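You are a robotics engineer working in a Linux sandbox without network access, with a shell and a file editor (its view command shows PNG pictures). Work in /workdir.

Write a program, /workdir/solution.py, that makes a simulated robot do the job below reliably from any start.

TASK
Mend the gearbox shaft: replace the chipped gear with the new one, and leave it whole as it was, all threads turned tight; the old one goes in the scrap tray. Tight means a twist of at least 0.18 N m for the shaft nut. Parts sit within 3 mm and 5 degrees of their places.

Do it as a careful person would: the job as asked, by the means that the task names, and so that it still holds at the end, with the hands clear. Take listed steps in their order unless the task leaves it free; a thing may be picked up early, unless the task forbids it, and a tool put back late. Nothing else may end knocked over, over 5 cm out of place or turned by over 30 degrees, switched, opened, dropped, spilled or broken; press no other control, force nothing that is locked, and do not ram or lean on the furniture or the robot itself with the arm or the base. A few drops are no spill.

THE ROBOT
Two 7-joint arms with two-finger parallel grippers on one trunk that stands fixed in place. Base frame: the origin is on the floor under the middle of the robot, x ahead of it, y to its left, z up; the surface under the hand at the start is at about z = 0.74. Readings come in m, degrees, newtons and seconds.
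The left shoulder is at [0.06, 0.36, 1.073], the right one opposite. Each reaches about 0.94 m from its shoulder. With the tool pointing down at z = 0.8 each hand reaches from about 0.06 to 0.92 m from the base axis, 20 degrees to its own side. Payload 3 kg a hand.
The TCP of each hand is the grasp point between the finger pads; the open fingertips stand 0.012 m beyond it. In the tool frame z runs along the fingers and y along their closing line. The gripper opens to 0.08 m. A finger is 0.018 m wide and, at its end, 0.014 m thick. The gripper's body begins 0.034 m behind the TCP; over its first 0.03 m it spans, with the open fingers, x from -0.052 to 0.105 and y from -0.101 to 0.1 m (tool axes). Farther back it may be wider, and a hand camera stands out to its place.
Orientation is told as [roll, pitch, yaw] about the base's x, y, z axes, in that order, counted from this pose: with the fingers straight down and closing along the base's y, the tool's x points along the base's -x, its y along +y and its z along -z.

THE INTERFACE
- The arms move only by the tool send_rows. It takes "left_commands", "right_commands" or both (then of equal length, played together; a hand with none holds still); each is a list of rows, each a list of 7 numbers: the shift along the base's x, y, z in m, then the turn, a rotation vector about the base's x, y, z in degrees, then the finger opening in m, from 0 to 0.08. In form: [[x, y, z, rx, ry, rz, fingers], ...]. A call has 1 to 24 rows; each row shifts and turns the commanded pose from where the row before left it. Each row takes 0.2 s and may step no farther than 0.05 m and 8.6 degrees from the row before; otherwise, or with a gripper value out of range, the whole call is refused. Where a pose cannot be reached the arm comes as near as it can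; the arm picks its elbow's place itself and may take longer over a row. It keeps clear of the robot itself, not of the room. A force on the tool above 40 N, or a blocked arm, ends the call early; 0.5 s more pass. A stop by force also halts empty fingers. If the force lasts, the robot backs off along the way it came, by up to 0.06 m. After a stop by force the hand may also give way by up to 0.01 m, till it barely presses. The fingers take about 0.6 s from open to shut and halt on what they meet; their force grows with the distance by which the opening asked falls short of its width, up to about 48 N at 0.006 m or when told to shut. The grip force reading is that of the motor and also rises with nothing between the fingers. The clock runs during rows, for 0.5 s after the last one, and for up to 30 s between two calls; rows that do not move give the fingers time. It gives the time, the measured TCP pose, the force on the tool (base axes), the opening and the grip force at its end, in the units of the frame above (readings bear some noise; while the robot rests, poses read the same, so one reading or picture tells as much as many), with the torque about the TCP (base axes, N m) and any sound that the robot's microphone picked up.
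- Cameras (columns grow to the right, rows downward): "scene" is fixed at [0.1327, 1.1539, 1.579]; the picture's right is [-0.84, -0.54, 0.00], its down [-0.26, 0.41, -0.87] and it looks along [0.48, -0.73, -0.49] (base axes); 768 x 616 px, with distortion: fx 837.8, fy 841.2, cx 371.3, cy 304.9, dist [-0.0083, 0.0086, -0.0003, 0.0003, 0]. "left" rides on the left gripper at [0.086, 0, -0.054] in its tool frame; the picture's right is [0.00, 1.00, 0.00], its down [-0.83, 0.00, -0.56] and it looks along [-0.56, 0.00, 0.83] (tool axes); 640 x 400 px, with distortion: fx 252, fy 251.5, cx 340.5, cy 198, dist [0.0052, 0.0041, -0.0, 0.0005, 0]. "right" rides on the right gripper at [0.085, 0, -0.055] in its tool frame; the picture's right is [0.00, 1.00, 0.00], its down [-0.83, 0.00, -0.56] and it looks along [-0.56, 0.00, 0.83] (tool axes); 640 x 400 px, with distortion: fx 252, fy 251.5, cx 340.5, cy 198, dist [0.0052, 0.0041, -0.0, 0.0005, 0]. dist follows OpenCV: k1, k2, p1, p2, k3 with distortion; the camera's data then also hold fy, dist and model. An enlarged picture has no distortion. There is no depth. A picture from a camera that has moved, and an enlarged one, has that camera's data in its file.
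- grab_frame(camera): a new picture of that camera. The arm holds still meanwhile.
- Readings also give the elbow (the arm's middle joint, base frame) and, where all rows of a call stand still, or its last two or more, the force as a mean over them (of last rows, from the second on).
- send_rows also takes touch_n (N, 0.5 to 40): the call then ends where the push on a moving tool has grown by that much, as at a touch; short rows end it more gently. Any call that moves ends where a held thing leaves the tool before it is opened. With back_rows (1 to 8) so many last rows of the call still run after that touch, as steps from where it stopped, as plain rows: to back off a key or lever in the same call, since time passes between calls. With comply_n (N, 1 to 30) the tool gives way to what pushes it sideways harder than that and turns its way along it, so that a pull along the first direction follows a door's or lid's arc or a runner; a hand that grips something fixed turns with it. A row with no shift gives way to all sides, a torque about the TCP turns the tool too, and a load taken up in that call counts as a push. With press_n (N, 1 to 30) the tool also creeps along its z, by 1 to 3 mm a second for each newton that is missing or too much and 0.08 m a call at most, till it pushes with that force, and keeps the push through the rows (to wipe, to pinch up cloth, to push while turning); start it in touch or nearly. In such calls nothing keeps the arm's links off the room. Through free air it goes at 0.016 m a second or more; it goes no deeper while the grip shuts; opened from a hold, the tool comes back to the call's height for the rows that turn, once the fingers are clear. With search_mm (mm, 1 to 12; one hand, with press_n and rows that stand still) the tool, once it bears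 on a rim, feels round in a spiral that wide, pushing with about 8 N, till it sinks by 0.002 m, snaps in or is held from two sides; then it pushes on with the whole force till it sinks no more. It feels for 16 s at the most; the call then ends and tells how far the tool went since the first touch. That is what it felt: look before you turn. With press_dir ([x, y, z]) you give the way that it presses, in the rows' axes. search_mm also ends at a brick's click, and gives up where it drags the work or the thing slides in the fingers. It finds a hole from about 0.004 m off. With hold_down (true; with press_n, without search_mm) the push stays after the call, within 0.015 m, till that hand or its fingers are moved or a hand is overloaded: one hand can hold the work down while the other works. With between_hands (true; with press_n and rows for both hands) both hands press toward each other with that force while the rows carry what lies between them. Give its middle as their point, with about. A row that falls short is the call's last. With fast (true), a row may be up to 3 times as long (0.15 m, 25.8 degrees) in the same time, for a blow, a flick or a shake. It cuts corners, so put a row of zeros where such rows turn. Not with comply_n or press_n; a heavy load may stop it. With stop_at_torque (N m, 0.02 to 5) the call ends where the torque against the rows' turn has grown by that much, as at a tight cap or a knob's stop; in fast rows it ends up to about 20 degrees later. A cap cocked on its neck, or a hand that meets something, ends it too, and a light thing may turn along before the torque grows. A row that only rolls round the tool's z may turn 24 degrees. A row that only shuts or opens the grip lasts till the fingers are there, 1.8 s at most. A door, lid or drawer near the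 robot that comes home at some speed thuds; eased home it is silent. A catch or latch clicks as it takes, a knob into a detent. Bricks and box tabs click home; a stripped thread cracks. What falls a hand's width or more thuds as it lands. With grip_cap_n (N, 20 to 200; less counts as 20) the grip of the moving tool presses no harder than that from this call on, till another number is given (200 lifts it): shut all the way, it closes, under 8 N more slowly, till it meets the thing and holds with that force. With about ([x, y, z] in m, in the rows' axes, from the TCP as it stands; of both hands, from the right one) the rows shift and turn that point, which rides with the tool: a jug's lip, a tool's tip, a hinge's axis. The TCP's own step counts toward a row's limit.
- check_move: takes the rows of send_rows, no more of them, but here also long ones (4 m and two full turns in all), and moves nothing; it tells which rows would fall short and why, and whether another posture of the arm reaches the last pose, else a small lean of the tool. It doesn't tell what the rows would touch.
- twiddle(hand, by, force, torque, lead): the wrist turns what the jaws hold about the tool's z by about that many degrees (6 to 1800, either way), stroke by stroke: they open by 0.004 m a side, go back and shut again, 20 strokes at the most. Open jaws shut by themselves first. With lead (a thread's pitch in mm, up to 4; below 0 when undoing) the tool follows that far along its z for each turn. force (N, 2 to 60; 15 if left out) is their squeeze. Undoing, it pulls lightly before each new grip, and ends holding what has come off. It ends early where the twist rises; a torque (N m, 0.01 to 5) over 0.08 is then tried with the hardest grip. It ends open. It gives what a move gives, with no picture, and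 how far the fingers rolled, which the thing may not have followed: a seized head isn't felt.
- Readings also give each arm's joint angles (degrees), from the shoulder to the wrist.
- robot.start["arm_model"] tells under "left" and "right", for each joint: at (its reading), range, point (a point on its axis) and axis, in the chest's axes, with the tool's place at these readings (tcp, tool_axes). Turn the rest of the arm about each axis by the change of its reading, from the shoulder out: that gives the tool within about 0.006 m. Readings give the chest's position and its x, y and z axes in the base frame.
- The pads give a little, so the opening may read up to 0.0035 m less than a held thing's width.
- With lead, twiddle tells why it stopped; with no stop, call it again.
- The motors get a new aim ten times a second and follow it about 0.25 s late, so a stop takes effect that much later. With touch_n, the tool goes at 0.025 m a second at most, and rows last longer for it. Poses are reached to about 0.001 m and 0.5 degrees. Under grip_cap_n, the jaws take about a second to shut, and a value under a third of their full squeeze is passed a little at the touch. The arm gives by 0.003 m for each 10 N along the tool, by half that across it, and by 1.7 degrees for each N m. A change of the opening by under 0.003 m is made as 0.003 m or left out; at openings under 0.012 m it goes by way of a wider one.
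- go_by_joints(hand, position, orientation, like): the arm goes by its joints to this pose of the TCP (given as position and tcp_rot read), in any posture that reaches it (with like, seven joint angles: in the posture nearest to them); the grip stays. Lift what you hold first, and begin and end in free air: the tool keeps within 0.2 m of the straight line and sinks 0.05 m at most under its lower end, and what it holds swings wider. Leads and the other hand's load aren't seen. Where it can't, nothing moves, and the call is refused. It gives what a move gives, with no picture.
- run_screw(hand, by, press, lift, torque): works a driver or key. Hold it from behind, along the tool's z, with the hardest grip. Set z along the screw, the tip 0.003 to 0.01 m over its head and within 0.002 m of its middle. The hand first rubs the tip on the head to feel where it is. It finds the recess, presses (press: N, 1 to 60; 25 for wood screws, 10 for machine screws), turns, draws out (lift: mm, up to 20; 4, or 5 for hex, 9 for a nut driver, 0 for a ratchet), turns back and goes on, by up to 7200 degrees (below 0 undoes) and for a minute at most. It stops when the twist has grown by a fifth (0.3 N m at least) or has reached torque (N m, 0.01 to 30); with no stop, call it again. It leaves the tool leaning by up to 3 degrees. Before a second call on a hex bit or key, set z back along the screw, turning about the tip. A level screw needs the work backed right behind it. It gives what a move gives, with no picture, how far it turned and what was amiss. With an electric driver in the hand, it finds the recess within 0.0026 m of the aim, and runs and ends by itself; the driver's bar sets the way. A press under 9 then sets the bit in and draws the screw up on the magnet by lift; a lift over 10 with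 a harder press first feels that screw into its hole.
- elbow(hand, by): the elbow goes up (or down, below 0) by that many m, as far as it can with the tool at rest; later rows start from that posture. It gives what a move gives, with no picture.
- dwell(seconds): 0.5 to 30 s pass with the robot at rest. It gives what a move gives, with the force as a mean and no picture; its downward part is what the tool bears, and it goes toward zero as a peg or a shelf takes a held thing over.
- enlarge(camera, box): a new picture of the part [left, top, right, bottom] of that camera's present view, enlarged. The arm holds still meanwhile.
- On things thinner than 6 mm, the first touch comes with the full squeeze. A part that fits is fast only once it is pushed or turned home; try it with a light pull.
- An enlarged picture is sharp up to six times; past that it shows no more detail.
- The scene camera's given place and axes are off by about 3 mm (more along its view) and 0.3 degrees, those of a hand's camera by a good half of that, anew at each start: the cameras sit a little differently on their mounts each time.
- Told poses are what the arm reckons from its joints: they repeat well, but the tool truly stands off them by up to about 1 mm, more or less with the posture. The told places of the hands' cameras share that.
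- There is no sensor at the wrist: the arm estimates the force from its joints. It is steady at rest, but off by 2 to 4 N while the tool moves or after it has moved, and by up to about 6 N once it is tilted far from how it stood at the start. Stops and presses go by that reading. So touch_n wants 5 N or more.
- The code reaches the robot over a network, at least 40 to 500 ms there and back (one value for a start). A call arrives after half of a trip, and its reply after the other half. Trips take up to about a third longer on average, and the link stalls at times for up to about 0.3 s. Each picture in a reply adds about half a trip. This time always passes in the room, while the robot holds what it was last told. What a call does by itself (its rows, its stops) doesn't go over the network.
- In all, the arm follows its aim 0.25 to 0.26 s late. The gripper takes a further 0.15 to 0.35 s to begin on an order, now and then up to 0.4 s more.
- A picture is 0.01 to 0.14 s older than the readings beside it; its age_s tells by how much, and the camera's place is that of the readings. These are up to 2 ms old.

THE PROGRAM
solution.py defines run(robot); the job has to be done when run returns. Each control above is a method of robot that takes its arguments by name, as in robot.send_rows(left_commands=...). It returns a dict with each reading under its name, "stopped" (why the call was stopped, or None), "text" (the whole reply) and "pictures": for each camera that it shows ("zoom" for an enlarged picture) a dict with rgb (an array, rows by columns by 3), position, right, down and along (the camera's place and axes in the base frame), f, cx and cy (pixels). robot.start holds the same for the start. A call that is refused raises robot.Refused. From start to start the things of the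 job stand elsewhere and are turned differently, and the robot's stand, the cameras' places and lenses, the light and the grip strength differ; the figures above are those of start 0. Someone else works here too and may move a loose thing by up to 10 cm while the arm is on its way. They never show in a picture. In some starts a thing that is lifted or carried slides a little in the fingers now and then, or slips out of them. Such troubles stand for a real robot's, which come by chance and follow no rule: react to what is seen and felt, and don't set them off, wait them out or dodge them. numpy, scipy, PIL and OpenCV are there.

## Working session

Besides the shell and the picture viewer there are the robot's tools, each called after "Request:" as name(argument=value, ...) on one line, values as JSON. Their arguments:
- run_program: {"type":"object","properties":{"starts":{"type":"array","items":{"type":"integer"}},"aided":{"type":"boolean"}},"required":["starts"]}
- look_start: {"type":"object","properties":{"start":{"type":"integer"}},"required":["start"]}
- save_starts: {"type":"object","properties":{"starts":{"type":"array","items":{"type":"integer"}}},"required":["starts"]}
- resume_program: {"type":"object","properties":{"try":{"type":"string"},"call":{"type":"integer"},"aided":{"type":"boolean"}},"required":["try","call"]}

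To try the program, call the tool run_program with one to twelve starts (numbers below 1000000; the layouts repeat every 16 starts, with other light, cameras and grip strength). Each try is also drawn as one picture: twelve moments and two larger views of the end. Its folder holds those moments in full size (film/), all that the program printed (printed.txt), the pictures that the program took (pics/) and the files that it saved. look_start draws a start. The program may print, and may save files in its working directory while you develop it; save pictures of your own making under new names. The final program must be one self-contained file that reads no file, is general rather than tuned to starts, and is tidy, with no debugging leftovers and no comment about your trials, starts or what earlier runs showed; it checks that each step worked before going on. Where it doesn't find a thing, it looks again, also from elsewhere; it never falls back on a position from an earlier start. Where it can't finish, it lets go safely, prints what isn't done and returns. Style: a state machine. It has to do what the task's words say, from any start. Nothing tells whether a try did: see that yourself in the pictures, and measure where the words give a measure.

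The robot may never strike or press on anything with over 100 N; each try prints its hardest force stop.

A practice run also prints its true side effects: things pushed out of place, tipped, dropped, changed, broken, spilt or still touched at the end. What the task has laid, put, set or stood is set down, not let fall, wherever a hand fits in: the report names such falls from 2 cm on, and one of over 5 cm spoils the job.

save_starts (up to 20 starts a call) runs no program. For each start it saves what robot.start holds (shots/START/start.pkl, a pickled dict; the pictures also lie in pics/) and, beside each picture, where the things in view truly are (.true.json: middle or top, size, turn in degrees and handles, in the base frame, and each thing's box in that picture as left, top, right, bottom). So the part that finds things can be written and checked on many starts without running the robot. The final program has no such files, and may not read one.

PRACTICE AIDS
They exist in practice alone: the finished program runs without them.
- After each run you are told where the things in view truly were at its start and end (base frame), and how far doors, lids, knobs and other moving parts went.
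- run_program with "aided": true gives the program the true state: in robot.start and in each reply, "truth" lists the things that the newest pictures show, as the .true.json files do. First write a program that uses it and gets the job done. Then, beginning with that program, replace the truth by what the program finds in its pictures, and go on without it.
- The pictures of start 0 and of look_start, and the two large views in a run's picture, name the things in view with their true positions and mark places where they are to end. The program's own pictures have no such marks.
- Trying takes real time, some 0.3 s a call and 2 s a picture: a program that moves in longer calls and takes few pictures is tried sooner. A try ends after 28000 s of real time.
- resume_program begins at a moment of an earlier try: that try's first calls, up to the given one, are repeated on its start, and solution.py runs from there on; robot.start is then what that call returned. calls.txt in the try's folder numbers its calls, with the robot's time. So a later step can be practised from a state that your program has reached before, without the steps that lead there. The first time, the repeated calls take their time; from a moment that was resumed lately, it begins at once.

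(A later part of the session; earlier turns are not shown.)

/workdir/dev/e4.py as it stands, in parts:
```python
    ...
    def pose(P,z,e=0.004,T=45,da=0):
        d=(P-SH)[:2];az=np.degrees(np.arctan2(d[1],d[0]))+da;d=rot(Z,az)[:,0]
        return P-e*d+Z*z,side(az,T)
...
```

View /workdir/v/b.png

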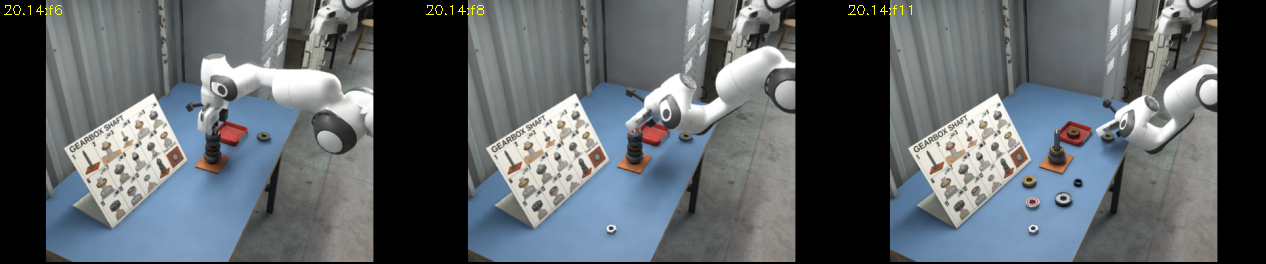

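Request:
run_program(starts=[1,2,3,4,5,6,7,9,11,13,14,15], aided=true)

```text
start 1: the program ran to its end; ended at 723 s after 367 calls; force stops 0; side effects: none; picture: runs/026_start1/film.png
truly, at the start (base frame, m): large gear middle [0.77, 0.17, 0.778], turned -90.0 degrees; synchro hub middle [0.77, 0.17, 0.795], turned -90.0 degrees; brass synchro ring middle [0.77, 0.17, 0.805], turned -90.0 degrees; new gear middle [0.767, 0.023, 0.751], turned -68.0 degrees; black spacer middle [0.77, 0.17, 0.831], turned -90.0 degrees; small gear middle [0.77, 0.17, 0.849], turned -90.0 degrees; synchro hub middle [0.77, 0.17, 0.866], turned -90.0 degrees; ball bearing middle [0.77, 0.17, 0.88], turned -90.0 degrees; shaft nut middle [0.77, 0.17, 0.895], turned -90.0 degrees; chipped gear middle [0.77, 0.17, 0.813], turned -90.0 degrees; scrap tray top [0.82, -0.13, 0.744], turned -90.0 degrees; scrap tray middle [0.82, -0.13, 0.755], turned -90.0 degrees
truly, at the end (base frame, m): large gear middle [0.77, 0.17, 0.778], turned -90.0 degrees; brass synchro ring middle [0.77, 0.17, 0.785], turned -90.0 degrees; synchro hub middle [0.77, 0.17, 0.795], turned -90.0 degrees; brass synchro ring middle [0.77, 0.17, 0.805], turned -90.0 degrees; new gear middle [0.77, 0.17, 0.813], turned -80.0 degrees; small gear middle [0.77, 0.17, 0.849], turned -87.0 degrees; synchro hub middle [0.77, 0.17, 0.866], turned -89.0 degrees; ball bearing middle [0.77, 0.17, 0.88], turned -89.0 degrees; shaft nut middle [0.77, 0.17, 0.895], turned -95.0 degrees; chipped gear middle [0.818, -0.128, 0.755], turned -89.0 degrees; scrap tray top [0.82, -0.13, 0.744], turned -90.0 degrees; top left locker door middle [0.804, -0.651, 1.357], turned to 0.0 degrees (shut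 0.0, open 105.0)
truly, parts that move: top left locker door turns from 0 (shut) to 105 (open) degrees: 0 at the start, 0 to 0 on the way, 0 at the end
fetch: the small gear is not in the fingers
fetch: the shaft nut is not where it was
fetch: the shaft nut is not where it was
fetch: the shaft nut is not where it was
calls 367 sim 723 real 785

start 2: the program ran to its end; ended at 647 s after 344 calls; force stops 0; side effects: none; picture: runs/026_start2/film.png
truly, at the start (base frame, m): large gear middle [0.77, 0.17, 0.778], turned -90.0 degrees; synchro hub middle [0.77, 0.17, 0.795], turned -90.0 degrees; brass synchro ring middle [0.77, 0.17, 0.805], turned -90.0 degrees; new gear middle [0.628, 0.014, 0.751], turned -79.0 degrees; black spacer middle [0.77, 0.17, 0.831], turned -90.0 degrees; small gear middle [0.77, 0.17, 0.849], turned -90.0 degrees; brass synchro ring middle [0.77, 0.17, 0.856], turned -90.0 degrees; synchro hub middle [0.77, 0.17, 0.866], turned -90.0 degrees; ball bearing middle [0.77, 0.17, 0.88], turned -90.0 degrees; shaft nut middle [0.77, 0.17, 0.895], turned -90.0 degrees; chipped gear middle [0.77, 0.17, 0.813], turned -90.0 degrees; scrap tray top [0.82, -0.13, 0.744], turned -90.0 degrees
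truly, at the end (base frame, m): large gear middle [0.77, 0.17, 0.778], turned -90.0 degrees; brass synchro ring middle [0.77, 0.17, 0.785], turned -90.0 degrees; synchro hub middle [0.77, 0.17, 0.795], turned -90.0 degrees; brass synchro ring middle [0.77, 0.17, 0.805], turned -90.0 degrees; new gear middle [0.77, 0.17, 0.813], turned -59.0 degrees; black spacer middle [0.77, 0.17, 0.831], turned -89.0 degrees; small gear middle [0.77, 0.17, 0.849], turned -90.0 degrees; synchro hub middle [0.77, 0.17, 0.866], turned -90.0 degrees; ball bearing middle [0.77, 0.17, 0.88], turned -79.0 degrees; shaft nut middle [0.77, 0.17, 0.895], turned 144.0 degrees; chipped gear middle [0.82, -0.129, 0.755], turned -68.0 degrees; scrap tray top [0.82, -0.13, 0.744], turned -90.0 degrees; top left locker door middle [0.804, -0.651, 1.357], turned to 0.0 degrees (shut 0.0, open 105.0)
truly, parts that move: top left locker door turns from 0 (shut) to 105 (open) degrees: 0 at the start, 0 to 0 on the way, 0 at the end
park: the arm stopped on its way
fetch: the synchro hub is not in the fingers
fetch: the synchro hub is not where it was
calls 344 sim 646 real 724

start 3: the program ran to its end; ended at 705 s after 368 calls; force stops 0; side effects: none; picture: runs/026_start3/film.png
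truly, at the start (base frame, m): large gear middle [0.77, 0.17, 0.778], turned -90.0 degrees; brass synchro ring middle [0.77, 0.17, 0.785], turned -90.0 degrees; synchro hub middle [0.77, 0.17, 0.795], turned -90.0 degrees; brass synchro ring middle [0.77, 0.17, 0.805], turned -90.0 degrees; new gear middle [0.875, 0.119, 0.751], turned -6.0 degrees; black spacer middle [0.77, 0.17, 0.831], turned -90.0 degrees; small gear middle [0.77, 0.17, 0.849], turned -90.0 degrees; brass synchro ring middle [0.77, 0.17, 0.856], turned -90.0 degrees; synchro hub middle [0.77, 0.17, 0.866], turned -90.0 degrees; ball bearing middle [0.77, 0.17, 0.88], turned -90.0 degrees; shaft nut middle [0.77, 0.17, 0.895], turned -90.0 degrees; chipped gear middle [0.77, 0.17, 0.813], turned -90.0 degrees; scrap tray top [0.82, -0.13, 0.744], turned -90.0 degrees; scrap tray middle [0.82, -0.13, 0.755], turned -90.0 degrees
truly, at the end (base frame, m): large gear middle [0.77, 0.17, 0.778], turned -90.0 degrees; brass synchro ring middle [0.77, 0.17, 0.785], turned -90.0 degrees; synchro hub middle [0.77, 0.17, 0.795], turned -90.0 degrees; brass synchro ring middle [0.77, 0.17, 0.805], turned -90.0 degrees; new gear middle [0.77, 0.17, 0.813], turned -4.0 degrees; black spacer middle [0.77, 0.17, 0.831], turned -119.0 degrees; small gear middle [0.845, 0.46, 0.751], turned -68.0 degrees; brass synchro ring middle [0.845, 0.46, 0.758], turned -68.0 degrees; synchro hub middle [0.71, 0.475, 0.749], turned -65.0 degrees; ball bearing middle [0.653, 0.386, 0.747], turned -70.0 degrees; shaft nut middle [0.81, 0.28, 0.746], turned -144.0 degrees; chipped gear middle [0.82, -0.128, 0.755], turned -90.0 degrees; scrap tray top [0.82, -0.13, 0.744], turned -90.0 degrees; top left locker door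 middle [0.804, -0.651, 1.357], turned to 0.0 degrees (shut 0.0, open 105.0)
truly, parts that move: top left locker door turns from 0 (shut) to 105 (open) degrees: 0 at the start, 0 to 0 on the way, 0 at the end
park: the arm stopped on its way
pull_off: the ball bearing is not in the fingers
fetch: the chipped gear is not in the fingers
fetch: the fingers met something above the small gear
fetch: the fingers met something above the small gear
fetch: the fingers met something above the small gear
fetch: the fingers met something above the small gear
fetch: the fingers met something above the small gear
fetch: the fingers met something above the small gear
fetch: the fingers met something above the small gear
fetch: the fingers met something above the small gear
fetch: the fingers met something above the small gear
fetch: the fingers met something above the small gear
fetch: the fingers met something above the small gear
Not done: the shaft nut is not in its place; the ball bearing is not in its place; the synchro hub is not in its place; the small gear is not in its place; the nut has not been tightened
calls 368 sim 705 real 661

start 4: the program ran to its end; ended at 714 s after 352 calls; force stops 0; side effects: none; picture: runs/026_start4/film.png
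truly, at the start (base frame, m): large gear middle [0.77, 0.17, 0.778], turned -90.0 degrees; synchro hub middle [0.77, 0.17, 0.795], turned -90.0 degrees; brass synchro ring middle [0.77, 0.17, 0.805], turned -90.0 degrees; new gear middle [0.68, -0.079, 0.751], turned -157.0 degrees; black spacer middle [0.77, 0.17, 0.831], turned -90.0 degrees; small gear middle [0.77, 0.17, 0.849], turned -90.0 degrees; synchro hub middle [0.77, 0.17, 0.866], turned -90.0 degrees; ball bearing middle [0.77, 0.17, 0.88], turned -90.0 degrees; shaft nut middle [0.77, 0.17, 0.895], turned -90.0 degrees; chipped gear middle [0.77, 0.17, 0.813], turned -90.0 degrees; scrap tray top [0.82, -0.13, 0.744], turned -90.0 degrees
truly, at the end (base frame, m): large gear middle [0.77, 0.17, 0.778], turned -90.0 degrees; brass synchro ring middle [0.77, 0.17, 0.785], turned -90.0 degrees; synchro hub middle [0.77, 0.17, 0.795], turned -90.0 degrees; brass synchro ring middle [0.77, 0.17, 0.805], turned -90.0 degrees; new gear middle [0.77, 0.17, 0.813], turned -140.0 degrees; small gear middle [0.77, 0.17, 0.849], turned -70.0 degrees; synchro hub middle [0.77, 0.17, 0.866], turned -90.0 degrees; ball bearing middle [0.77, 0.17, 0.88], turned -90.0 degrees; shaft nut middle [0.77, 0.17, 0.895], turned 25.0 degrees; chipped gear middle [0.819, -0.129, 0.755], turned -87.0 degrees; scrap tray top [0.82, -0.13, 0.744], turned -90.0 degrees
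calls 352 sim 714 real 796

start 5: the program ran to its end; ended at 424 s after 223 calls; force stops 0; side effects: none; picture: runs/026_start5/film.png
truly, at the start (base frame, m): large gear middle [0.77, 0.17, 0.778], turned -90.0 degrees; brass synchro ring middle [0.77, 0.17, 0.785], turned -90.0 degrees; synchro hub middle [0.77, 0.17, 0.795], turned -90.0 degrees; brass synchro ring middle [0.77, 0.17, 0.805], turned -90.0 degrees; new gear middle [0.882, 0.073, 0.751], turned -108.0 degrees; black spacer middle [0.77, 0.17, 0.831], turned -90.0 degrees; small gear middle [0.77, 0.17, 0.849], turned -90.0 degrees; brass synchro ring middle [0.77, 0.17, 0.856], turned -90.0 degrees; synchro hub middle [0.77, 0.17, 0.866], turned -90.0 degrees; ball bearing middle [0.77, 0.17, 0.88], turned -90.0 degrees; shaft nut middle [0.77, 0.17, 0.895], turned -90.0 degrees; chipped gear middle [0.77, 0.17, 0.813], turned -90.0 degrees; scrap tray top [0.82, -0.13, 0.744], turned -90.0 degrees
truly, at the end (base frame, m): large gear middle [0.77, 0.17, 0.778], turned -90.0 degrees; brass synchro ring middle [0.77, 0.17, 0.785], turned -90.0 degrees; synchro hub middle [0.77, 0.17, 0.795], turned -90.0 degrees; brass synchro ring middle [0.77, 0.17, 0.805], turned -90.0 degrees; new gear middle [0.909, 0.118, 0.751], turned -108.0 degrees; black spacer middle [0.771, 0.325, 0.747], turned -77.0 degrees; small gear middle [0.696, 0.551, 0.751], turned -59.0 degrees; brass synchro ring middle [0.696, 0.551, 0.758], turned -59.0 degrees; synchro hub middle [0.802, 0.582, 0.749], turned -58.0 degrees; ball bearing middle [0.637, 0.384, 0.747], turned -60.0 degrees; shaft nut middle [0.771, 0.474, 0.746], turned 50.0 degrees; chipped gear middle [0.821, -0.131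, 0.755], turned -87.0 degrees; scrap tray top [0.82, -0.13, 0.744], turned -90.0 degrees
park: the ball bearing is not in the fingers
fetch: the new gear is not where it was
drag: the new gear is out of reach
drag: the new gear is out of reach
drag: the new gear is out of reach
drag: the new gear is out of reach
drag: the new gear is out of reach
drag: the new gear is out of reach
drag: the new gear is out of reach
drag: the new gear is out of reach
drag: the new gear is out of reach
drag: the new gear is out of reach
drag: the new gear is out of reach
drag: the new gear is out of reach
drag: the new gear is out of reach
Not done: the shaft nut is not in its place; the ball bearing is not in its place; the synchro hub is not in its place; the small gear is not in its place; the spacer is not in its place; the new gear is not in its place; the nut has not been tightened
calls 223 sim 424 real 471

start 6: the program ran to its end; ended at 641 s after 262 calls; force stops 0; side effects: none; picture: runs/026_start6/film.png
truly, at the start (base frame, m): large gear middle [0.77, 0.17, 0.778], turned -90.0 degrees; synchro hub middle [0.77, 0.17, 0.795], turned -90.0 degrees; brass synchro ring middle [0.77, 0.17, 0.805], turned -90.0 degrees; new gear middle [0.621, 0.06, 0.751], turned -43.0 degrees; black spacer middle [0.77, 0.17, 0.831], turned -90.0 degrees; small gear middle [0.77, 0.17, 0.849], turned -90.0 degrees; brass synchro ring middle [0.77, 0.17, 0.856], turned -90.0 degrees; synchro hub middle [0.77, 0.17, 0.866], turned -90.0 degrees; ball bearing middle [0.77, 0.17, 0.88], turned -90.0 degrees; shaft nut middle [0.77, 0.17, 0.895], turned -90.0 degrees; chipped gear middle [0.77, 0.17, 0.813], turned -90.0 degrees; scrap tray top [0.82, -0.13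, 0.744], turned -90.0 degrees
truly, at the end (base frame, m): large gear middle [0.77, 0.17, 0.778], turned -90.0 degrees; brass synchro ring middle [0.77, 0.17, 0.785], turned -90.0 degrees; synchro hub middle [0.77, 0.17, 0.795], turned -90.0 degrees; brass synchro ring middle [0.77, 0.17, 0.805], turned -90.0 degrees; new gear middle [0.621, 0.06, 0.751], turned -43.0 degrees; black spacer middle [0.71, 0.31, 0.747], turned -79.0 degrees; small gear middle [0.785, 0.551, 0.751], turned -60.0 degrees; brass synchro ring middle [0.785, 0.551, 0.758], turned -60.0 degrees; synchro hub middle [0.68, 0.58, 0.749], turned -55.0 degrees; ball bearing middle [0.725, 0.46, 0.747], turned -67.0 degrees; shaft nut middle [0.617, 0.49, 0.746], turned 53.0 degrees; chipped gear middle [0.73, 0.003, 0.751], turned -99.0 degrees; scrap tray top [0.82, -0.13, 0.744], turned -90.0 degrees; top left locker door middle [0.804, -0.651, 1.357], turned to 0.0 degrees (shut 0.0, open 105.0)
truly, parts that move: top left locker door turns from 0 (shut) to 105 (open) degrees: 0 at the start, 0 to 0 on the way, 0 at the end
scrap: the arm stopped on its way
drag: the chipped gear is out of reach
drag: the chipped gear is out of reach
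drag: the chipped gear is out of reach
drag: the chipped gear is out of reach
drag: the chipped gear is out of reach
drag: the chipped gear is out of reach
drag: the chipped gear is out of reach
drag: the chipped gear is out of reach
drag: the chipped gear is out of reach
drag: the chipped gear is out of reach
drag: the chipped gear is out of reach
drag: the chipped gear is out of reach
the chipped gear is not to be found
Not done: the shaft nut is not in its place; the ball bearing is not in its place; the synchro hub is not in its place; the small gear is not in its place; the spacer is not in its place; the new gear is not in its place; the chipped gear is not in the scrap tray; the nut has not been tightened
calls 262 sim 640 real 728

start 7: the program ran to its end; ended at 662 s after 378 calls; force stops 0; side effects: none; picture: runs/026_start7/film.png
truly, at the start (base frame, m): large gear middle [0.77, 0.17, 0.778], turned -90.0 degrees; synchro hub middle [0.77, 0.17, 0.795], turned -90.0 degrees; brass synchro ring middle [0.77, 0.17, 0.805], turned -90.0 degrees; new gear middle [0.714, 0.027, 0.751], turned 102.0 degrees; black spacer middle [0.77, 0.17, 0.831], turned -90.0 degrees; small gear middle [0.77, 0.17, 0.849], turned -90.0 degrees; synchro hub middle [0.77, 0.17, 0.866], turned -90.0 degrees; ball bearing middle [0.77, 0.17, 0.88], turned -90.0 degrees; shaft nut middle [0.77, 0.17, 0.895], turned -90.0 degrees; chipped gear middle [0.77, 0.17, 0.813], turned -90.0 degrees; scrap tray top [0.82, -0.13, 0.744], turned -90.0 degrees; scrap tray middle [0.82, -0.13, 0.755], turned -90.0 degrees
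truly, at the end (base frame, m): large gear middle [0.77, 0.17, 0.778], turned -90.0 degrees; brass synchro ring middle [0.77, 0.17, 0.785], turned -90.0 degrees; synchro hub middle [0.77, 0.17, 0.795], turned -90.0 degrees; brass synchro ring middle [0.77, 0.17, 0.805], turned -90.0 degrees; new gear middle [0.77, 0.17, 0.813], turned 115.0 degrees; black spacer middle [0.77, 0.17, 0.831], turned -80.0 degrees; small gear middle [0.77, 0.17, 0.849], turned -90.0 degrees; brass synchro ring middle [0.77, 0.17, 0.856], turned -90.0 degrees; synchro hub middle [0.8, 0.55, 0.749], turned -60.0 degrees; ball bearing middle [0.65, 0.385, 0.747], turned -71.0 degrees; shaft nut middle [0.769, 0.443, 0.746], turned 47.0 degrees; chipped gear middle [0.822, -0.13, 0.755], turned -95.0 degrees; scrap tray top [0.82, -0.13, 0.744], turned -90.0 degrees; top left locker door middle [0.804, -0.651, 1.357], turned to 0.0 degrees (shut 0.0, open 105.0)
truly, parts that move: top left locker door turns from 0 (shut) to 105 (open) degrees: 0 at the start, 0 to 0 on the way, 0 at the end
fetch: the fingers met something above the synchro hub
fetch: the fingers met something above the synchro hub
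fetch: the fingers met something above the synchro hub
fetch: the fingers met something above the synchro hub
fetch: the fingers met something above the synchro hub
fetch: the fingers met something above the synchro hub
fetch: the fingers met something above the synchro hub
fetch: the fingers met something above the synchro hub
fetch: the fingers met something above the synchro hub
fetch: the fingers met something above the synchro hub
fetch: the fingers met something above the synchro hub
fetch: the fingers met something above the synchro hub
fetch: the fingers met something above the synchro hub
fetch: the fingers met something above the synchro hub
fetch: the fingers met something above the synchro hub
Not done: the shaft nut is not in its place; the ball bearing is not in its place; the synchro hub is not in its place; the nut has not been tightened
calls 378 sim 662 real 674

start 9: the program ran to its end; ended at 422 s after 248 calls; force stops 0; side effects: none; picture: runs/026_start9/film.png
truly, at the start (base frame, m): large gear middle [0.77, -0.03, 0.778], turned -90.0 degrees; brass synchro ring middle [0.77, -0.03, 0.785], turned -90.0 degrees; synchro hub middle [0.77, -0.03, 0.795], turned -90.0 degrees; brass synchro ring middle [0.77, -0.03, 0.805], turned -90.0 degrees; new gear middle [0.858, -0.064, 0.751], turned -120.0 degrees; black spacer middle [0.77, -0.03, 0.831], turned -90.0 degrees; small gear middle [0.77, -0.03, 0.849], turned -90.0 degrees; brass synchro ring middle [0.77, -0.03, 0.856], turned -90.0 degrees; synchro hub middle [0.77, -0.03, 0.866], turned -90.0 degrees; ball bearing middle [0.77, -0.03, 0.88], turned -90.0 degrees; shaft nut middle [0.77, -0.03, 0.895], turned -90.0 degrees; chipped gear middle [0.77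, -0.03, 0.813], turned -90.0 degrees; scrap tray top [0.655, -0.175, 0.744], turned -115.0 degrees; scrap tray middle [0.655, -0.175, 0.755], turned -115.0 degrees
truly, at the end (base frame, m): large gear middle [0.77, -0.03, 0.778], turned -90.0 degrees; brass synchro ring middle [0.77, -0.03, 0.785], turned -90.0 degrees; synchro hub middle [0.77, -0.03, 0.795], turned -90.0 degrees; brass synchro ring middle [0.77, -0.03, 0.805], turned -90.0 degrees; new gear middle [0.636, 0.039, 0.751], turned -92.0 degrees; black spacer middle [0.845, -0.23, 0.747], turned -105.0 degrees; small gear middle [0.77, -0.306, 0.751], turned -110.0 degrees; brass synchro ring middle [0.77, -0.306, 0.758], turned -110.0 degrees; synchro hub middle [0.934, -0.306, 0.749], turned -111.0 degrees; ball bearing middle [0.62, -0.32, 0.747], turned -111.0 degrees; shaft nut middle [0.769, -0.411, 0.746], turned -104.0 degrees; chipped gear middle [0.652, -0.177, 0.755], turned -87.0 degrees; scrap tray top [0.655, -0.175, 0.744], turned -115.0 degrees
fetch: the arm stopped on its way
fetch: the arm stopped on its way
fetch: the arm stopped on its way
fetch: the arm stopped on its way
fetch: the arm stopped on its way
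fetch: the arm stopped on its way
fetch: the arm stopped on its way
fetch: the arm stopped on its way
fetch: the arm stopped on its way
fetch: the arm stopped on its way
fetch: the arm stopped on its way
fetch: the arm stopped on its way
fetch: the arm stopped on its way
fetch: the arm stopped on its way
Not done: the shaft nut is not in its place; the ball bearing is not in its place; the synchro hub is not in its place; the small gear is not in its place; the spacer is not in its place; the new gear is not in its place; the nut has not been tightened
calls 248 sim 422 real 469

start 11: the program ran to its end; ended at 444 s after 232 calls; force stops 1, the hardest at 40 N; side effects: none; picture: runs/026_start11/film.png
truly, at the start (base frame, m): large gear middle [0.77, 0.17, 0.778], turned -90.0 degrees; synchro hub middle [0.77, 0.17, 0.795], turned -90.0 degrees; brass synchro ring middle [0.77, 0.17, 0.805], turned -90.0 degrees; new gear middle [0.8, 0.017, 0.751], turned 116.0 degrees; black spacer middle [0.77, 0.17, 0.831], turned -90.0 degrees; small gear middle [0.77, 0.17, 0.849], turned -90.0 degrees; brass synchro ring middle [0.77, 0.17, 0.856], turned -90.0 degrees; synchro hub middle [0.77, 0.17, 0.866], turned -90.0 degrees; ball bearing middle [0.77, 0.17, 0.88], turned -90.0 degrees; shaft nut middle [0.77, 0.17, 0.895], turned -90.0 degrees; chipped gear middle [0.77, 0.17, 0.813], turned -90.0 degrees; scrap tray top [0.82, -0.13, 0.744], turned -90.0 degrees; scrap tray middle [0.82, -0.13, 0.755], turned -90.0 degrees
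truly, at the end (base frame, m): 
truly, parts that move: top left locker door turns from 0 (shut) to 105 (open) degrees: 0 at the start, 0 to 0 on the way, 0 at the end
fetch: the chipped gear is not in the fingers
drag: the chipped gear is not where it was
drag: the chipped gear is not where it was
drag: the chipped gear is not where it was
drag: the chipped gear is out of reach
drag: the chipped gear is out of reach
drag: the chipped gear is out of reach
drag: the chipped gear is out of reach
drag: the chipped gear is out of reach
drag: the chipped gear is out of reach
drag: the chipped gear is out of reach
drag: the chipped gear is out of reach
drag: the chipped gear is out of reach
drag: the chipped gear is out of reach
drag: the chipped gear is out of reach
Not done: the shaft nut is not in its place; the ball bearing is not in its place; the synchro hub is not in its place; the small gear is not in its place; the spacer is not in its place; the new gear is not in its place; the chipped gear is not in the scrap tray; the nut has not been tightened
calls 232 sim 444 real 523

start 13: the program ran to its end; ended at 610 s after 324 calls; force stops 0; side effects: none; picture: runs/026_start13/film.png
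truly, at the start (base frame, m): large gear middle [0.77, 0.17, 0.778], turned -90.0 degrees; synchro hub middle [0.77, 0.17, 0.795], turned -90.0 degrees; brass synchro ring middle [0.77, 0.17, 0.805], turned -90.0 degrees; new gear middle [0.864, 0.095, 0.751], turned 8.0 degrees; black spacer middle [0.77, 0.17, 0.831], turned -90.0 degrees; small gear middle [0.77, 0.17, 0.849], turned -90.0 degrees; synchro hub middle [0.77, 0.17, 0.866], turned -90.0 degrees; ball bearing middle [0.77, 0.17, 0.88], turned -90.0 degrees; shaft nut middle [0.77, 0.17, 0.895], turned -90.0 degrees; chipped gear middle [0.77, 0.17, 0.813], turned -90.0 degrees; scrap tray top [0.82, -0.13, 0.744], turned -90.0 degrees; scrap tray middle [0.82, -0.13, 0.755], turned -90.0 degrees
truly, at the end (base frame, m): large gear middle [0.77, 0.17, 0.778], turned -90.0 degrees; brass synchro ring middle [0.77, 0.17, 0.785], turned -90.0 degrees; synchro hub middle [0.77, 0.17, 0.795], turned -90.0 degrees; brass synchro ring middle [0.77, 0.17, 0.805], turned -90.0 degrees; new gear middle [0.77, 0.17, 0.813], turned -20.0 degrees; small gear middle [0.77, 0.17, 0.849], turned -100.0 degrees; synchro hub middle [0.77, 0.17, 0.866], turned -90.0 degrees; ball bearing middle [0.77, 0.17, 0.88], turned -100.0 degrees; shaft nut middle [0.77, 0.17, 0.895], turned -95.0 degrees; chipped gear middle [0.822, -0.132, 0.755], turned -176.0 degrees; scrap tray top [0.82, -0.13, 0.744], turned -90.0 degrees; top left locker door middle [0.804, -0.651, 1.357], turned to 0.0 degrees (shut 0.0, open 105.0)
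truly, parts that move: top left locker door turns from 0 (shut) to 105 (open) degrees: 0 at the start, 0 to 0 on the way, 0 at the end
calls 324 sim 610 real 671

start 14: the program ran to its end; ended at 558 s after 313 calls; force stops 0; side effects: none; picture: runs/026_start14/film.png
truly, at the start (base frame, m): large gear middle [0.82, 0.12, 0.778], turned -90.0 degrees; synchro hub middle [0.82, 0.12, 0.795], turned -90.0 degrees; brass synchro ring middle [0.82, 0.12, 0.805], turned -90.0 degrees; new gear middle [0.682, -0.118, 0.751], turned 41.0 degrees; black spacer middle [0.82, 0.12, 0.831], turned -90.0 degrees; small gear middle [0.82, 0.12, 0.849], turned -90.0 degrees; synchro hub middle [0.82, 0.12, 0.866], turned -90.0 degrees; ball bearing middle [0.82, 0.12, 0.88], turned -90.0 degrees; shaft nut middle [0.82, 0.12, 0.895], turned -90.0 degrees; chipped gear middle [0.82, 0.12, 0.813], turned -90.0 degrees; scrap tray top [0.825, -0.081, 0.744], turned -96.0 degrees
truly, at the end (base frame, m): large gear middle [0.82, 0.12, 0.778], turned -90.0 degrees; synchro hub middle [0.82, 0.12, 0.795], turned -90.0 degrees; brass synchro ring middle [0.82, 0.12, 0.805], turned -90.0 degrees; new gear middle [0.82, 0.12, 0.813], turned 67.0 degrees; black spacer middle [0.82, 0.12, 0.831], turned -85.0 degrees; small gear middle [0.82, 0.12, 0.849], turned -90.0 degrees; synchro hub middle [0.82, 0.12, 0.866], turned -90.0 degrees; ball bearing middle [0.82, 0.12, 0.88], turned -52.0 degrees; shaft nut middle [0.777, -0.119, 0.759], turned 79.0 degrees; chipped gear middle [0.828, -0.08, 0.755], turned -92.0 degrees; scrap tray top [0.825, -0.081, 0.744], turned -96.0 degrees; scrap tray middle [0.825, -0.081, 0.755], turned -96.0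 degrees; leaflet middle [1.04, 0.349, 0.873], turned -98.0 degrees
park: the arm stopped on its way
screw: the shaft nut is not in the fingers
recover: the arm stopped on its way
recover: the arm stopped on its way
recover: the arm stopped on its way
recover: the arm stopped on its way
recover: the arm stopped on its way
recover: the arm stopped on its way
recover: the arm stopped on its way
recover: the arm stopped on its way
recover: the arm stopped on its way
recover: the arm stopped on its way
recover: the arm stopped on its way
recover: the arm stopped on its way
recover: row 1 steps farther than a row can; nothing moved
Not done: the shaft nut is not in its place; the nut has not been tightened
finish: row 1 steps farther than a row can; nothing moved
calls 311 sim 558 real 623

start 15: the program ran to its end; ended at 674 s after 373 calls; force stops 0; side effects: none; picture: runs/026_start15/film.png
truly, at the start (base frame, m): large gear middle [0.77, 0.17, 0.778], turned -90.0 degrees; synchro hub middle [0.77, 0.17, 0.795], turned -90.0 degrees; brass synchro ring middle [0.77, 0.17, 0.805], turned -90.0 degrees; new gear middle [0.825, 0.054, 0.751], turned -41.0 degrees; black spacer middle [0.77, 0.17, 0.831], turned -90.0 degrees; small gear middle [0.77, 0.17, 0.849], turned -90.0 degrees; synchro hub middle [0.77, 0.17, 0.866], turned -90.0 degrees; ball bearing middle [0.77, 0.17, 0.88], turned -90.0 degrees; shaft nut middle [0.77, 0.17, 0.895], turned -90.0 degrees; chipped gear middle [0.77, 0.17, 0.813], turned -90.0 degrees; scrap tray top [0.82, -0.13, 0.744], turned -90.0 degrees
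truly, at the end (base frame, m): large gear middle [0.77, 0.17, 0.778], turned -90.0 degrees; brass synchro ring middle [0.77, 0.17, 0.785], turned -90.0 degrees; synchro hub middle [0.77, 0.17, 0.795], turned -90.0 degrees; brass synchro ring middle [0.77, 0.17, 0.805], turned -90.0 degrees; new gear middle [0.77, 0.17, 0.813], turned -80.0 degrees; black spacer middle [0.77, 0.169, 0.831], turned -78.0 degrees; small gear middle [0.77, 0.17, 0.849], turned -89.0 degrees; brass synchro ring middle [0.77, 0.169, 0.856], turned -89.0 degrees; synchro hub middle [0.799, 0.55, 0.749], turned -61.0 degrees; ball bearing middle [0.679, 0.385, 0.747], turned -73.0 degrees; shaft nut middle [0.77, 0.445, 0.746], turned 47.0 degrees; chipped gear middle [0.819, -0.13, 0.755], turned -87.0 degrees; scrap tray top [0.82, -0.13, 0.744], turned -90.0 degrees; top left locker door middle [0.804, -0.651, 1.357], turned to 0.0 degrees (shut 0.0, open 105.0)
truly, parts that move: top left locker door turns from 0 (shut) to 105 (open) degrees: 0 at the start, 0 to 0 on the way, 0 at the end
fetch: the fingers met something above the synchro hub
fetch: the fingers met something above the synchro hub
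fetch: the fingers met something above the synchro hub
fetch: the fingers met something above the synchro hub
fetch: the fingers met something above the synchro hub
fetch: the fingers met something above the synchro hub
fetch: the fingers met something above the synchro hub
fetch: the fingers met something above the synchro hub
fetch: the fingers met something above the synchro hub
fetch: the fingers met something above the synchro hub
fetch: the fingers met something above the synchro hub
fetch: the fingers met something above the synchro hub
fetch: the fingers met something above the synchro hub
fetch: the fingers met something above the synchro hub
fetch: the fingers met something above the synchro hub
Not done: the shaft nut is not in its place; the ball bearing is not in its place; the synchro hub is not in its place; the nut has not been tightened
calls 373 sim 674 real 649
```

```bash
cd /workdir; cat > dev/sb.sh <<'E'
#!/bin/bash
# sb.sh RUN PATTERN before after [nth] : log round a setback
IFS=. read a b <<< "$1"; d=$(ls -d /workdir/runs/$(printf %03d $a)_start${b:-*} | head -1)
n=$(grep -n "SETBACK.*$2" $d/log.txt | sed -n "${5:-1}p" | cut -d: -f1); echo "== $1"
sed -n "$((n-$3)),$((n+$4))p" $d/log.txt | grep -v "STATE choose" | sed -E 's/ +/ /g; s/, / /g; s/\[ /[/g; s/ \((left|right) hand\)//; s/the force on the tool changed by as much as was asked/TOUCH/; s/; the commanded pose.*//' | cut -c1-${W:-250}
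E
chmod +x dev/sb.sh; dev/sb.sh 26.3 "met something" 5 0; dev/sb.sh 26.7 "met something" 5 0;  dev/sb.sh 26.9 "stopped" 4 0;  dev/sb.sh 26.3 "bearing is not" 5 1; dev/sb.sh 26.14 "nut is not in" 6 8
```

```text
== 26.3
[262 526] . l 9 d [75.1 289. 0. ] 22.0 p [0.8422 0.4587 0.9433] f [-0.5 0.2 0.2] tz -0.03 o 0.0798 0.0 q [-11 40 0 94 -45 6 -131]
[263 528] . l 6 d [0. 0. -143.1] 0.0 p [0.8417 0.4584 0.8019] f [-1.0 -0.2 -1.5] tz 0.05 o 0.0798 0.1 q [0 58 -16 85 -49 -6 -117]
[264 528] fit #38 small gear [0.8446 0.46 0.7617] moved [-0.4 0. -0.5] yaw -0.0 sup 0.96/0.91 ERR [-0.4 0. -0.3] yaw -68.0 tilt 0
[265 530] . l 1 d [-0.3 0. 0. ] 0.0 p [0.8417 0.4589 0.8008] f [-1.4 -0.3 -0.7] tz 0.08 o 0.0728 0.2 q [0 58 -16 85 -48 -6 -116]
[266 533] . l 9 d [0. 0. -40.] 0.0 p [0.8412 0.4582 0.7611] f [-1.0 0.6 1.9] tz 0.1 o 0.0728 0.1 q [2 64 -20 82 -47 -8 -114]
[266 533] SETBACK the fingers met something above the small gear
== 26.7
[232 442] . l 11 d [30.2 377.4 0. ] 30.0 p [0.7963 0.5473 0.943 ] f [1.8 -2.7 -0.2] tz 0.19 o 0.0798 0.0 q [-5 36 -14 104 -26 0 -143]
[233 444] . l 6 d [0. 0. -142.1] 0.0 p [0.7965 0.5483 0.8013] f [-0.2 -2.6 0.0] tz 0.14 o 0.0798 0.1 q [1 55 -22 97 -25 -12 -135]
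[234 444] fit #37 synchro hub [0.8002 0.5501 0.7576] moved [0.2 0.1 -0.4] yaw 0.0 sup 0.79/0.70 ERR [0.2 0.1 -0.4] yaw -60.0 tilt 0
[235 446] . l 1 d [0.3 0.1 0. ] 0.0 p [0.7964 0.5484 0.8014] f [-0.1 -2.8 -0.1] tz 0.14 o 0.0798 0.1 q [1 55 -22 97 -25 -12 -135]
[236 448] . l 9 d [0. 0. -40.] 0.0 p [0.7972 0.5479 0.7624] f [2.5 -1.1 0.9] tz 0.21 o 0.0798 0.0 q [2 61 -23 93 -23 -14 -134]
[236 448] SETBACK the fingers met something above the synchro hub
== 26.9
[192 360] . r 6 d [0. 0. 179.8] 0.0 p [0.6337 0.04 0.9397] f [1.4 0.6 -0.2] tz -0.08 o 0.08 0.0 q [-101 -39 131 104 42 36 -194]
[192 360] STATE fetch new gear
[193 362] . r 4 d [-1.7 -1.7 0. ] 10.0 p [0.6323 0.0391 0.9413] f [-0.7 1.4 -0.8] tz -0.01 o 0.08 0.0 q [-124 -28 163 115 39 2 -208] !! right hand out of reach approached as far as the arm can: row 4 (row 4: joint 3 7 at its end (1 is at the shoulder
[193 362] SETBACK the arm stopped on its way
== 26.3
[91 182] . l 11 d [0. 0. -51.5] 0.0 p [0.7703 0.1699 0.8891] f [0.1 -0.7 0.4] tz 0.07 o 0.0557 0.0 q [-3 48 25 78 -21 59 -159]
[92 183] . l 1 d [0. 0. 0.] 0.0 p [0.7703 0.1699 0.8892] f [-0.1 -0.4 0.4] tz 0.1 o 0.0461 44.0 q [-3 48 25 78 -21 59 -159]
[93 186] . l 11 d [0. 0. 11.] 70.0 p [0.7702 0.17 0.8944] f [-1.4 -2.0 -15.1] tz -0.24 o 0.0461 43.8 q [5 45 13 78 -11 58 -95]
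[94 189] . l 11 d [0. 0. 11.] -70.0 p [0.77 0.1704 0.9114] f [0.0 1.9 -1.8] tz -0.1 o 0.0461 43.6 q [-3 46 26 78 -21 61 -159]
[95 191] . l 6 d [0. 0. 29.5] 0.0 p [0.7699 0.1705 0.94 ] f [-2.1 -2.1 0.4] tz -0.08 o 0.0362 0.1 q [-4 44 26 77 -20 63 -160] !! stopped in row 6: the held thing left the tool
[95 191] SETBACK the ball bearing is not in the fingers
[95 191] STATE recover ball bearing
== 26.14
[268 500] STATE screw shaft nut
[269 501] . l 1 d [0. 0. 2.8] 0.0 p [0.8143 0.113 0.9229] f [-0.9 0.8 -1.0] tz 0.06 o 0.0292 47.4 q [23 60 -10 48 9 73 67]
[270 504] . l 11 d [0. 0. -1.] -240.0 p [0.8147 0.1128 0.9232] f [-1.4 0.7 0.0] tz -0.17 o 0.0292 47.2 q [8 62 22 46 -20 75 -163]
[271 506] . l 2 d [0. 0. 4.4] 0.0 p [0.8146 0.1129 0.9269] f [-0.2 0.2 -1.2] tz -0.32 o 0.0462 0.2 q [8 62 22 46 -20 76 -163]
[272 509] . l 12 d [5.7 6.6 -10.7] 240.0 p [0.82 0.1196 0.9166] f [0.7 -0.1 -0.6] tz -0.19 o 0.0462 0.0 q [21 62 -9 44 8 74 68] !! heard: thud
[273 511] . l 1 d [0. 0. 0.] 0.0 p [0.8198 0.1199 0.9164] f [0.2 0.9 -0.9] tz -0.15 o 0.0 36.7 q [21 62 -9 44 8 74 68]
[273 511] SETBACK the shaft nut is not in the fingers
[273 511] STATE recover shaft nut
[274 512] . l 2 d [0. 0. 3.9] 0.0 p [0.8198 0.12 0.9205] f [-1.0 1.1 -1.6] tz -0.21 o 0.0496 0.0 q [21 62 -9 44 8 75 68]
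[275 513] . l 3 d [0. 0. 23.6] 0.0 p [0.8201 0.1199 0.9436] f [-0.5 1.2 -1.8] tz -0.27 o 0.0496 0.0 q [21 61 -9 41 8 78 68]
[276 515] . l 24 d [-2.7 0.4 0. ] -165.0 p [0.8184 0.12 0.9434] f [-0.9 -0.8 -0.7] tz -0.13 o 0.0214 0.0 q [18 69 -4 28 6 86 48] !! left hand out of reach approached as far as the arm can: row 4 (row 4: the arm is stretched; short by 0.002 m and 7.0 
[276 515] SETBACK the arm stopped on its way
[276 515] STATE recover shaft nut
[277 516] . l 2 d [0. 0. 0.] -0.0 p [0.8165 0.1201 0.943 ] f [0.4 -0.8 -0.4] tz -0.09 o 0.0496 0.0 q [18 71 -4 24 6 88 48]
[278 517] . l 1 d [0. 0. -3.4] 0.0 p [0.8164 0.1198 0.9403] f [-0.1 0.2 0.4] tz -0.17 o 0.0496 0.1 q [17 67 0 31 3 84 48]
```

```bash
cd /workdir && grep -ho "; the commanded pose.*" runs/026*/log.txt | cut -c1-90 | sort | uniq -c | sort -rn | head -4; W=150 dev/sb.sh 26.14 "nut is not in" 16 -7;  W=120 dev/sb.sh 26.3 "met something" 14 -6; for s in 1 2 3 11; do W=130 dev/sb.sh 26.$s "\(gear\|hub\) is not in" 5 0; done
```

```text
     35 ; the commanded pose now lies on the row's lin
     15 ; the commanded pose is now the measured one
      9 ; the commanded pose now lies on the row's line
      8 ; the commanded pose now lies on the row's li
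== 26.14
[261 489] . l 1 d [0. 0. 0.] 0.0 p [0.7234 0.4156 0.7552] f [-0.4 1.5 0.7] tz 0.06 o 0.0292 46.5 q [-14 48 10 97 -13 36 -161]
[262 491] . l 6 d [0. 0. 188.6] 0.0 p [0.723 0.416 0.9433] f [-0.6 0.4 -1.6] tz -0.12 o 0.0292 47.1 q [-17 28 14 99 -8 54 -164]
[262 491] STATE slide_on shaft nut
[263 493] . l 9 d [96.3 -295.9 0. ] -24.0 p [0.8204 0.1196 0.9444] f [0.0 0.5 -0.4] tz -0.09 o 0.0292 47.2 q [10 62 18 41 -17 78 -165]
[264 497] . l 12 d [0. 0. 0.] 240.0 p [0.8202 0.1197 0.9436] f [-1.0 0.6 -0.9] tz -0.17 o 0.0292 47.1 q [22 61 -11 42 9 77 67]
[265 498] . l 4 d [0. 0. -16.3] 0.0 p [0.82 0.1197 0.927 ] f [-1.2 1.0 0.0] tz -0.04 o 0.0292 47.0 q [22 61 -10 44 9 75 67]
[266 498] fit #42 shaft nut [0.8253 0.1259 0.9175] moved [5.3 6.2 -7.8] yaw 321.6 sup 0.48/0.30 ERR [4.3 4.9 -6.5] yaw -98.0 tilt 4
[267 499] . l 1 d [-5.7 -6.6 0. ] 0.0 p [0.8139 0.1138 0.9267] f [-0.7 1.2 -0.6] tz -0.17 o 0.0292 47.1 q [23 59 -11 48 9 73 67]
[268 500] . l 3 d [0. 0. -6.7] 0.0 p [0.8143 0.1127 0.9213] f [-0.8 0.4 2.8] tz 0.18 o 0.0292 47.0 q [23 60 -10 48 9 73 67]
== 26.3
[255 509] . l 3 d [0. 0. -14.1] 0.0 p [0.7666 0.171 0.9286] f [-1.4 -0.6 -1.0] tz 0.08 o 0.0307 43.5 q [20 34 -12 106 -5
[256 509] fit #37 spacer [0.7698 0.1706 0.9275] moved [-0.8 -0. 1.8] yaw -0.1 sup 0.95/0.91 ERR [-0.2 0.6 0.5] yaw -120.
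[257 511] . l 1 d [0.1 -0.6 0. ] 0.0 p [0.7671 0.1701 0.929 ] f [-1.0 -0.4 -1.2] tz 0.02 o 0.0307 43.7 q [20 34 -11 106 
[258 516] . l 24 d [0. 0. -70.3] 0.0 p [0.7667 0.1698 0.8593] f [-2.2 -1.2 0.6] tz 0.25 o 0.0307 44.4 q [32 45 -28 101 -
[259 519] . l 7 d [0. 0. -20.5] 0.0 p [0.7669 0.1701 0.8397] f [-1.0 -0.1 3.1] tz 0.16 o 0.0307 43.8 q [36 50 -33 100 -5
[260 520] . l 2 d [0. 0. 4.6] 0.0 p [0.7669 0.17 0.8425] f [0.0 -1.3 -0.1] tz 0.06 o 0.0519 0.0 q [35 49 -32 100 -60 -14
[261 522] . l 7 d [0. 0. 100.3] 0.0 p [0.767 0.1706 0.9438] f [-0.5 0.4 -1.4] tz -0.04 o 0.0519 0.0 q [18 32 -9 106 -56 
[261 522] STATE fetch small gear
== 26.1
[218 437] . l 1 d [0.6 0.4 0. ] 0.0 p [0.8267 0.3263 0.7974] f [-0.9 1.1 0.9] tz 0.3 o 0.0729 0.0 q [-28 62 28 90 -50 -4 -172]
[219 439] . l 9 d [0. 0. -40.] 0.0 p [0.8264 0.326 0.7585] f [-1.0 0.2 0.8] tz 0.24 o 0.0729 0.1 q [-25 67 26 86 -51 -6 -172]
[220 440] . l 1 d [0.5 1. -1.6] 0.0 p [0.8266 0.3275 0.7562] f [0.7 1.7 0.8] tz 0.0 o 0.0729 0.0 q [-25 68 26 86 -51 -6 -172]
[221 442] . l 1 d [0. 0. 0.] 0.0 p [0.8267 0.3274 0.7563] f [0.6 2.3 0.7] tz -0.02 o 0.0521 36.5 q [-25 68 26 86 -51 -6 -172]
[222 444] . l 6 d [0. 0. 184.6] 0.0 p [0.8271 0.3272 0.8984] f [-0.6 0.0 0.1] tz 0.12 o 0.0 26.8 q [-35 52 38 97 -47 4 -175] !! st
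[222 444] SETBACK the small gear is not in the fingers
== 26.2
[238 448] . l 1 d [0.4 2.3 0. ] 0.0 p [0.7816 0.5959 0.7979] f [-1.0 0.0 1.6] tz -0.04 o 0.0798 0.0 q [-2 56 -26 94 -41 -13 -117]
[239 451] . l 9 d [0. 0. -40.] 0.0 p [0.7812 0.5963 0.7585] f [-0.2 1.8 2.0] tz -0.05 o 0.0798 0.0 q [-1 63 -28 91 -38 -15 -116]
[240 451] . l 1 d [0.7 -0.9 -0.6] 0.0 p [0.7815 0.5953 0.7581] f [-1.2 3.0 1.4] tz -0.2 o 0.0798 0.0 q [-1 63 -28 91 -38 -15 -116]
[241 453] . l 1 d [0. 0. 0.] 0.0 p [0.7815 0.5953 0.7579] f [-0.8 3.0 1.9] tz -0.12 o 0.0585 45.6 q [0 63 -28 91 -38 -15 -116]
[242 455] . l 6 d [0. 0. 182.6] 0.0 p [0.782 0.5947 0.8673] f [0.8 0.8 0.5] tz -0.07 o 0.0 35.0 q [-6 46 -19 99 -42 -7 -123] !! st
[242 455] SETBACK the synchro hub is not in the fingers
== 26.3
[173 355] . r 1 d [-1.3 -1.5 0. ] 0.0 p [0.693 0.0388 0.8 ] f [-0.2 0.7 -1.0] tz -0.24 o 0.08 0.1 q [15 59 25 72 -26 55 -158]
[174 358] . r 9 d [0. 0. -40.] 0.0 p [0.6931 0.0389 0.7608] f [-1.5 0.2 0.1] tz 0.06 o 0.08 0.0 q [16 64 24 69 -27 52 -158]
[175 359] . r 1 d [0.6 -0.4 -2.2] 0.0 p [0.6939 0.0391 0.7582] f [-1.4 -0.1 0.3] tz 0.1 o 0.08 0.0 q [16 64 24 69 -27 52 -158]
[176 360] . r 1 d [0. 0. 0.] 0.0 p [0.6942 0.0385 0.7582] f [-1.1 0.6 0.2] tz 0.12 o 0.0592 43.6 q [16 64 24 69 -27 52 -158]
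[177 362] . r 6 d [0. 0. 183.6] 0.0 p [0.6932 0.0382 0.8748] f [-0.8 0.7 -1.0] tz -0.12 o 0.0046 0.1 q [14 52 27 73 -24 60 -159] !
[177 362] SETBACK the chipped gear is not in the fingers
== 26.11
[163 329] fit #24 chipped gear [0.692 -0.0488 0.7611] moved [-3. 1.2 -1.2] yaw 1.6 sup 0.67/0.57 ERR [-3. 1.2 -0.9] yaw -107.0 til
[164 330] . r 1 d [-1.9 1.1 0. ] 0.0 p [0.6932 -0.0493 0.7985] f [-1.1 -0.5 1.1] tz 0.04 o 0.08 0.0 q [12 50 18 87 -19 46 -140]
[165 332] . r 9 d [0. 0. -40.] 0.0 p [0.6937 -0.0493 0.7588] f [-0.6 0.1 2.6] tz 0.04 o 0.08 0.0 q [12 55 17 85 -20 44 -139]
[166 334] . r 1 d [0. 0. 0.] 0.0 p [0.6937 -0.049 0.7586] f [-0.7 0.4 2.4] tz 0.0 o 0.0576 37.5 q [12 55 17 85 -20 44 -139]
[167 336] . r 6 d [0. 0. 181.4] 0.0 p [0.6931 -0.0494 0.9399] f [0.6 0.3 0.0] tz 0.02 o 0.0201 0.1 q [8 37 22 87 -16 59 -142] !! h
[167 336] SETBACK the chipped gear is not in the fingers
```

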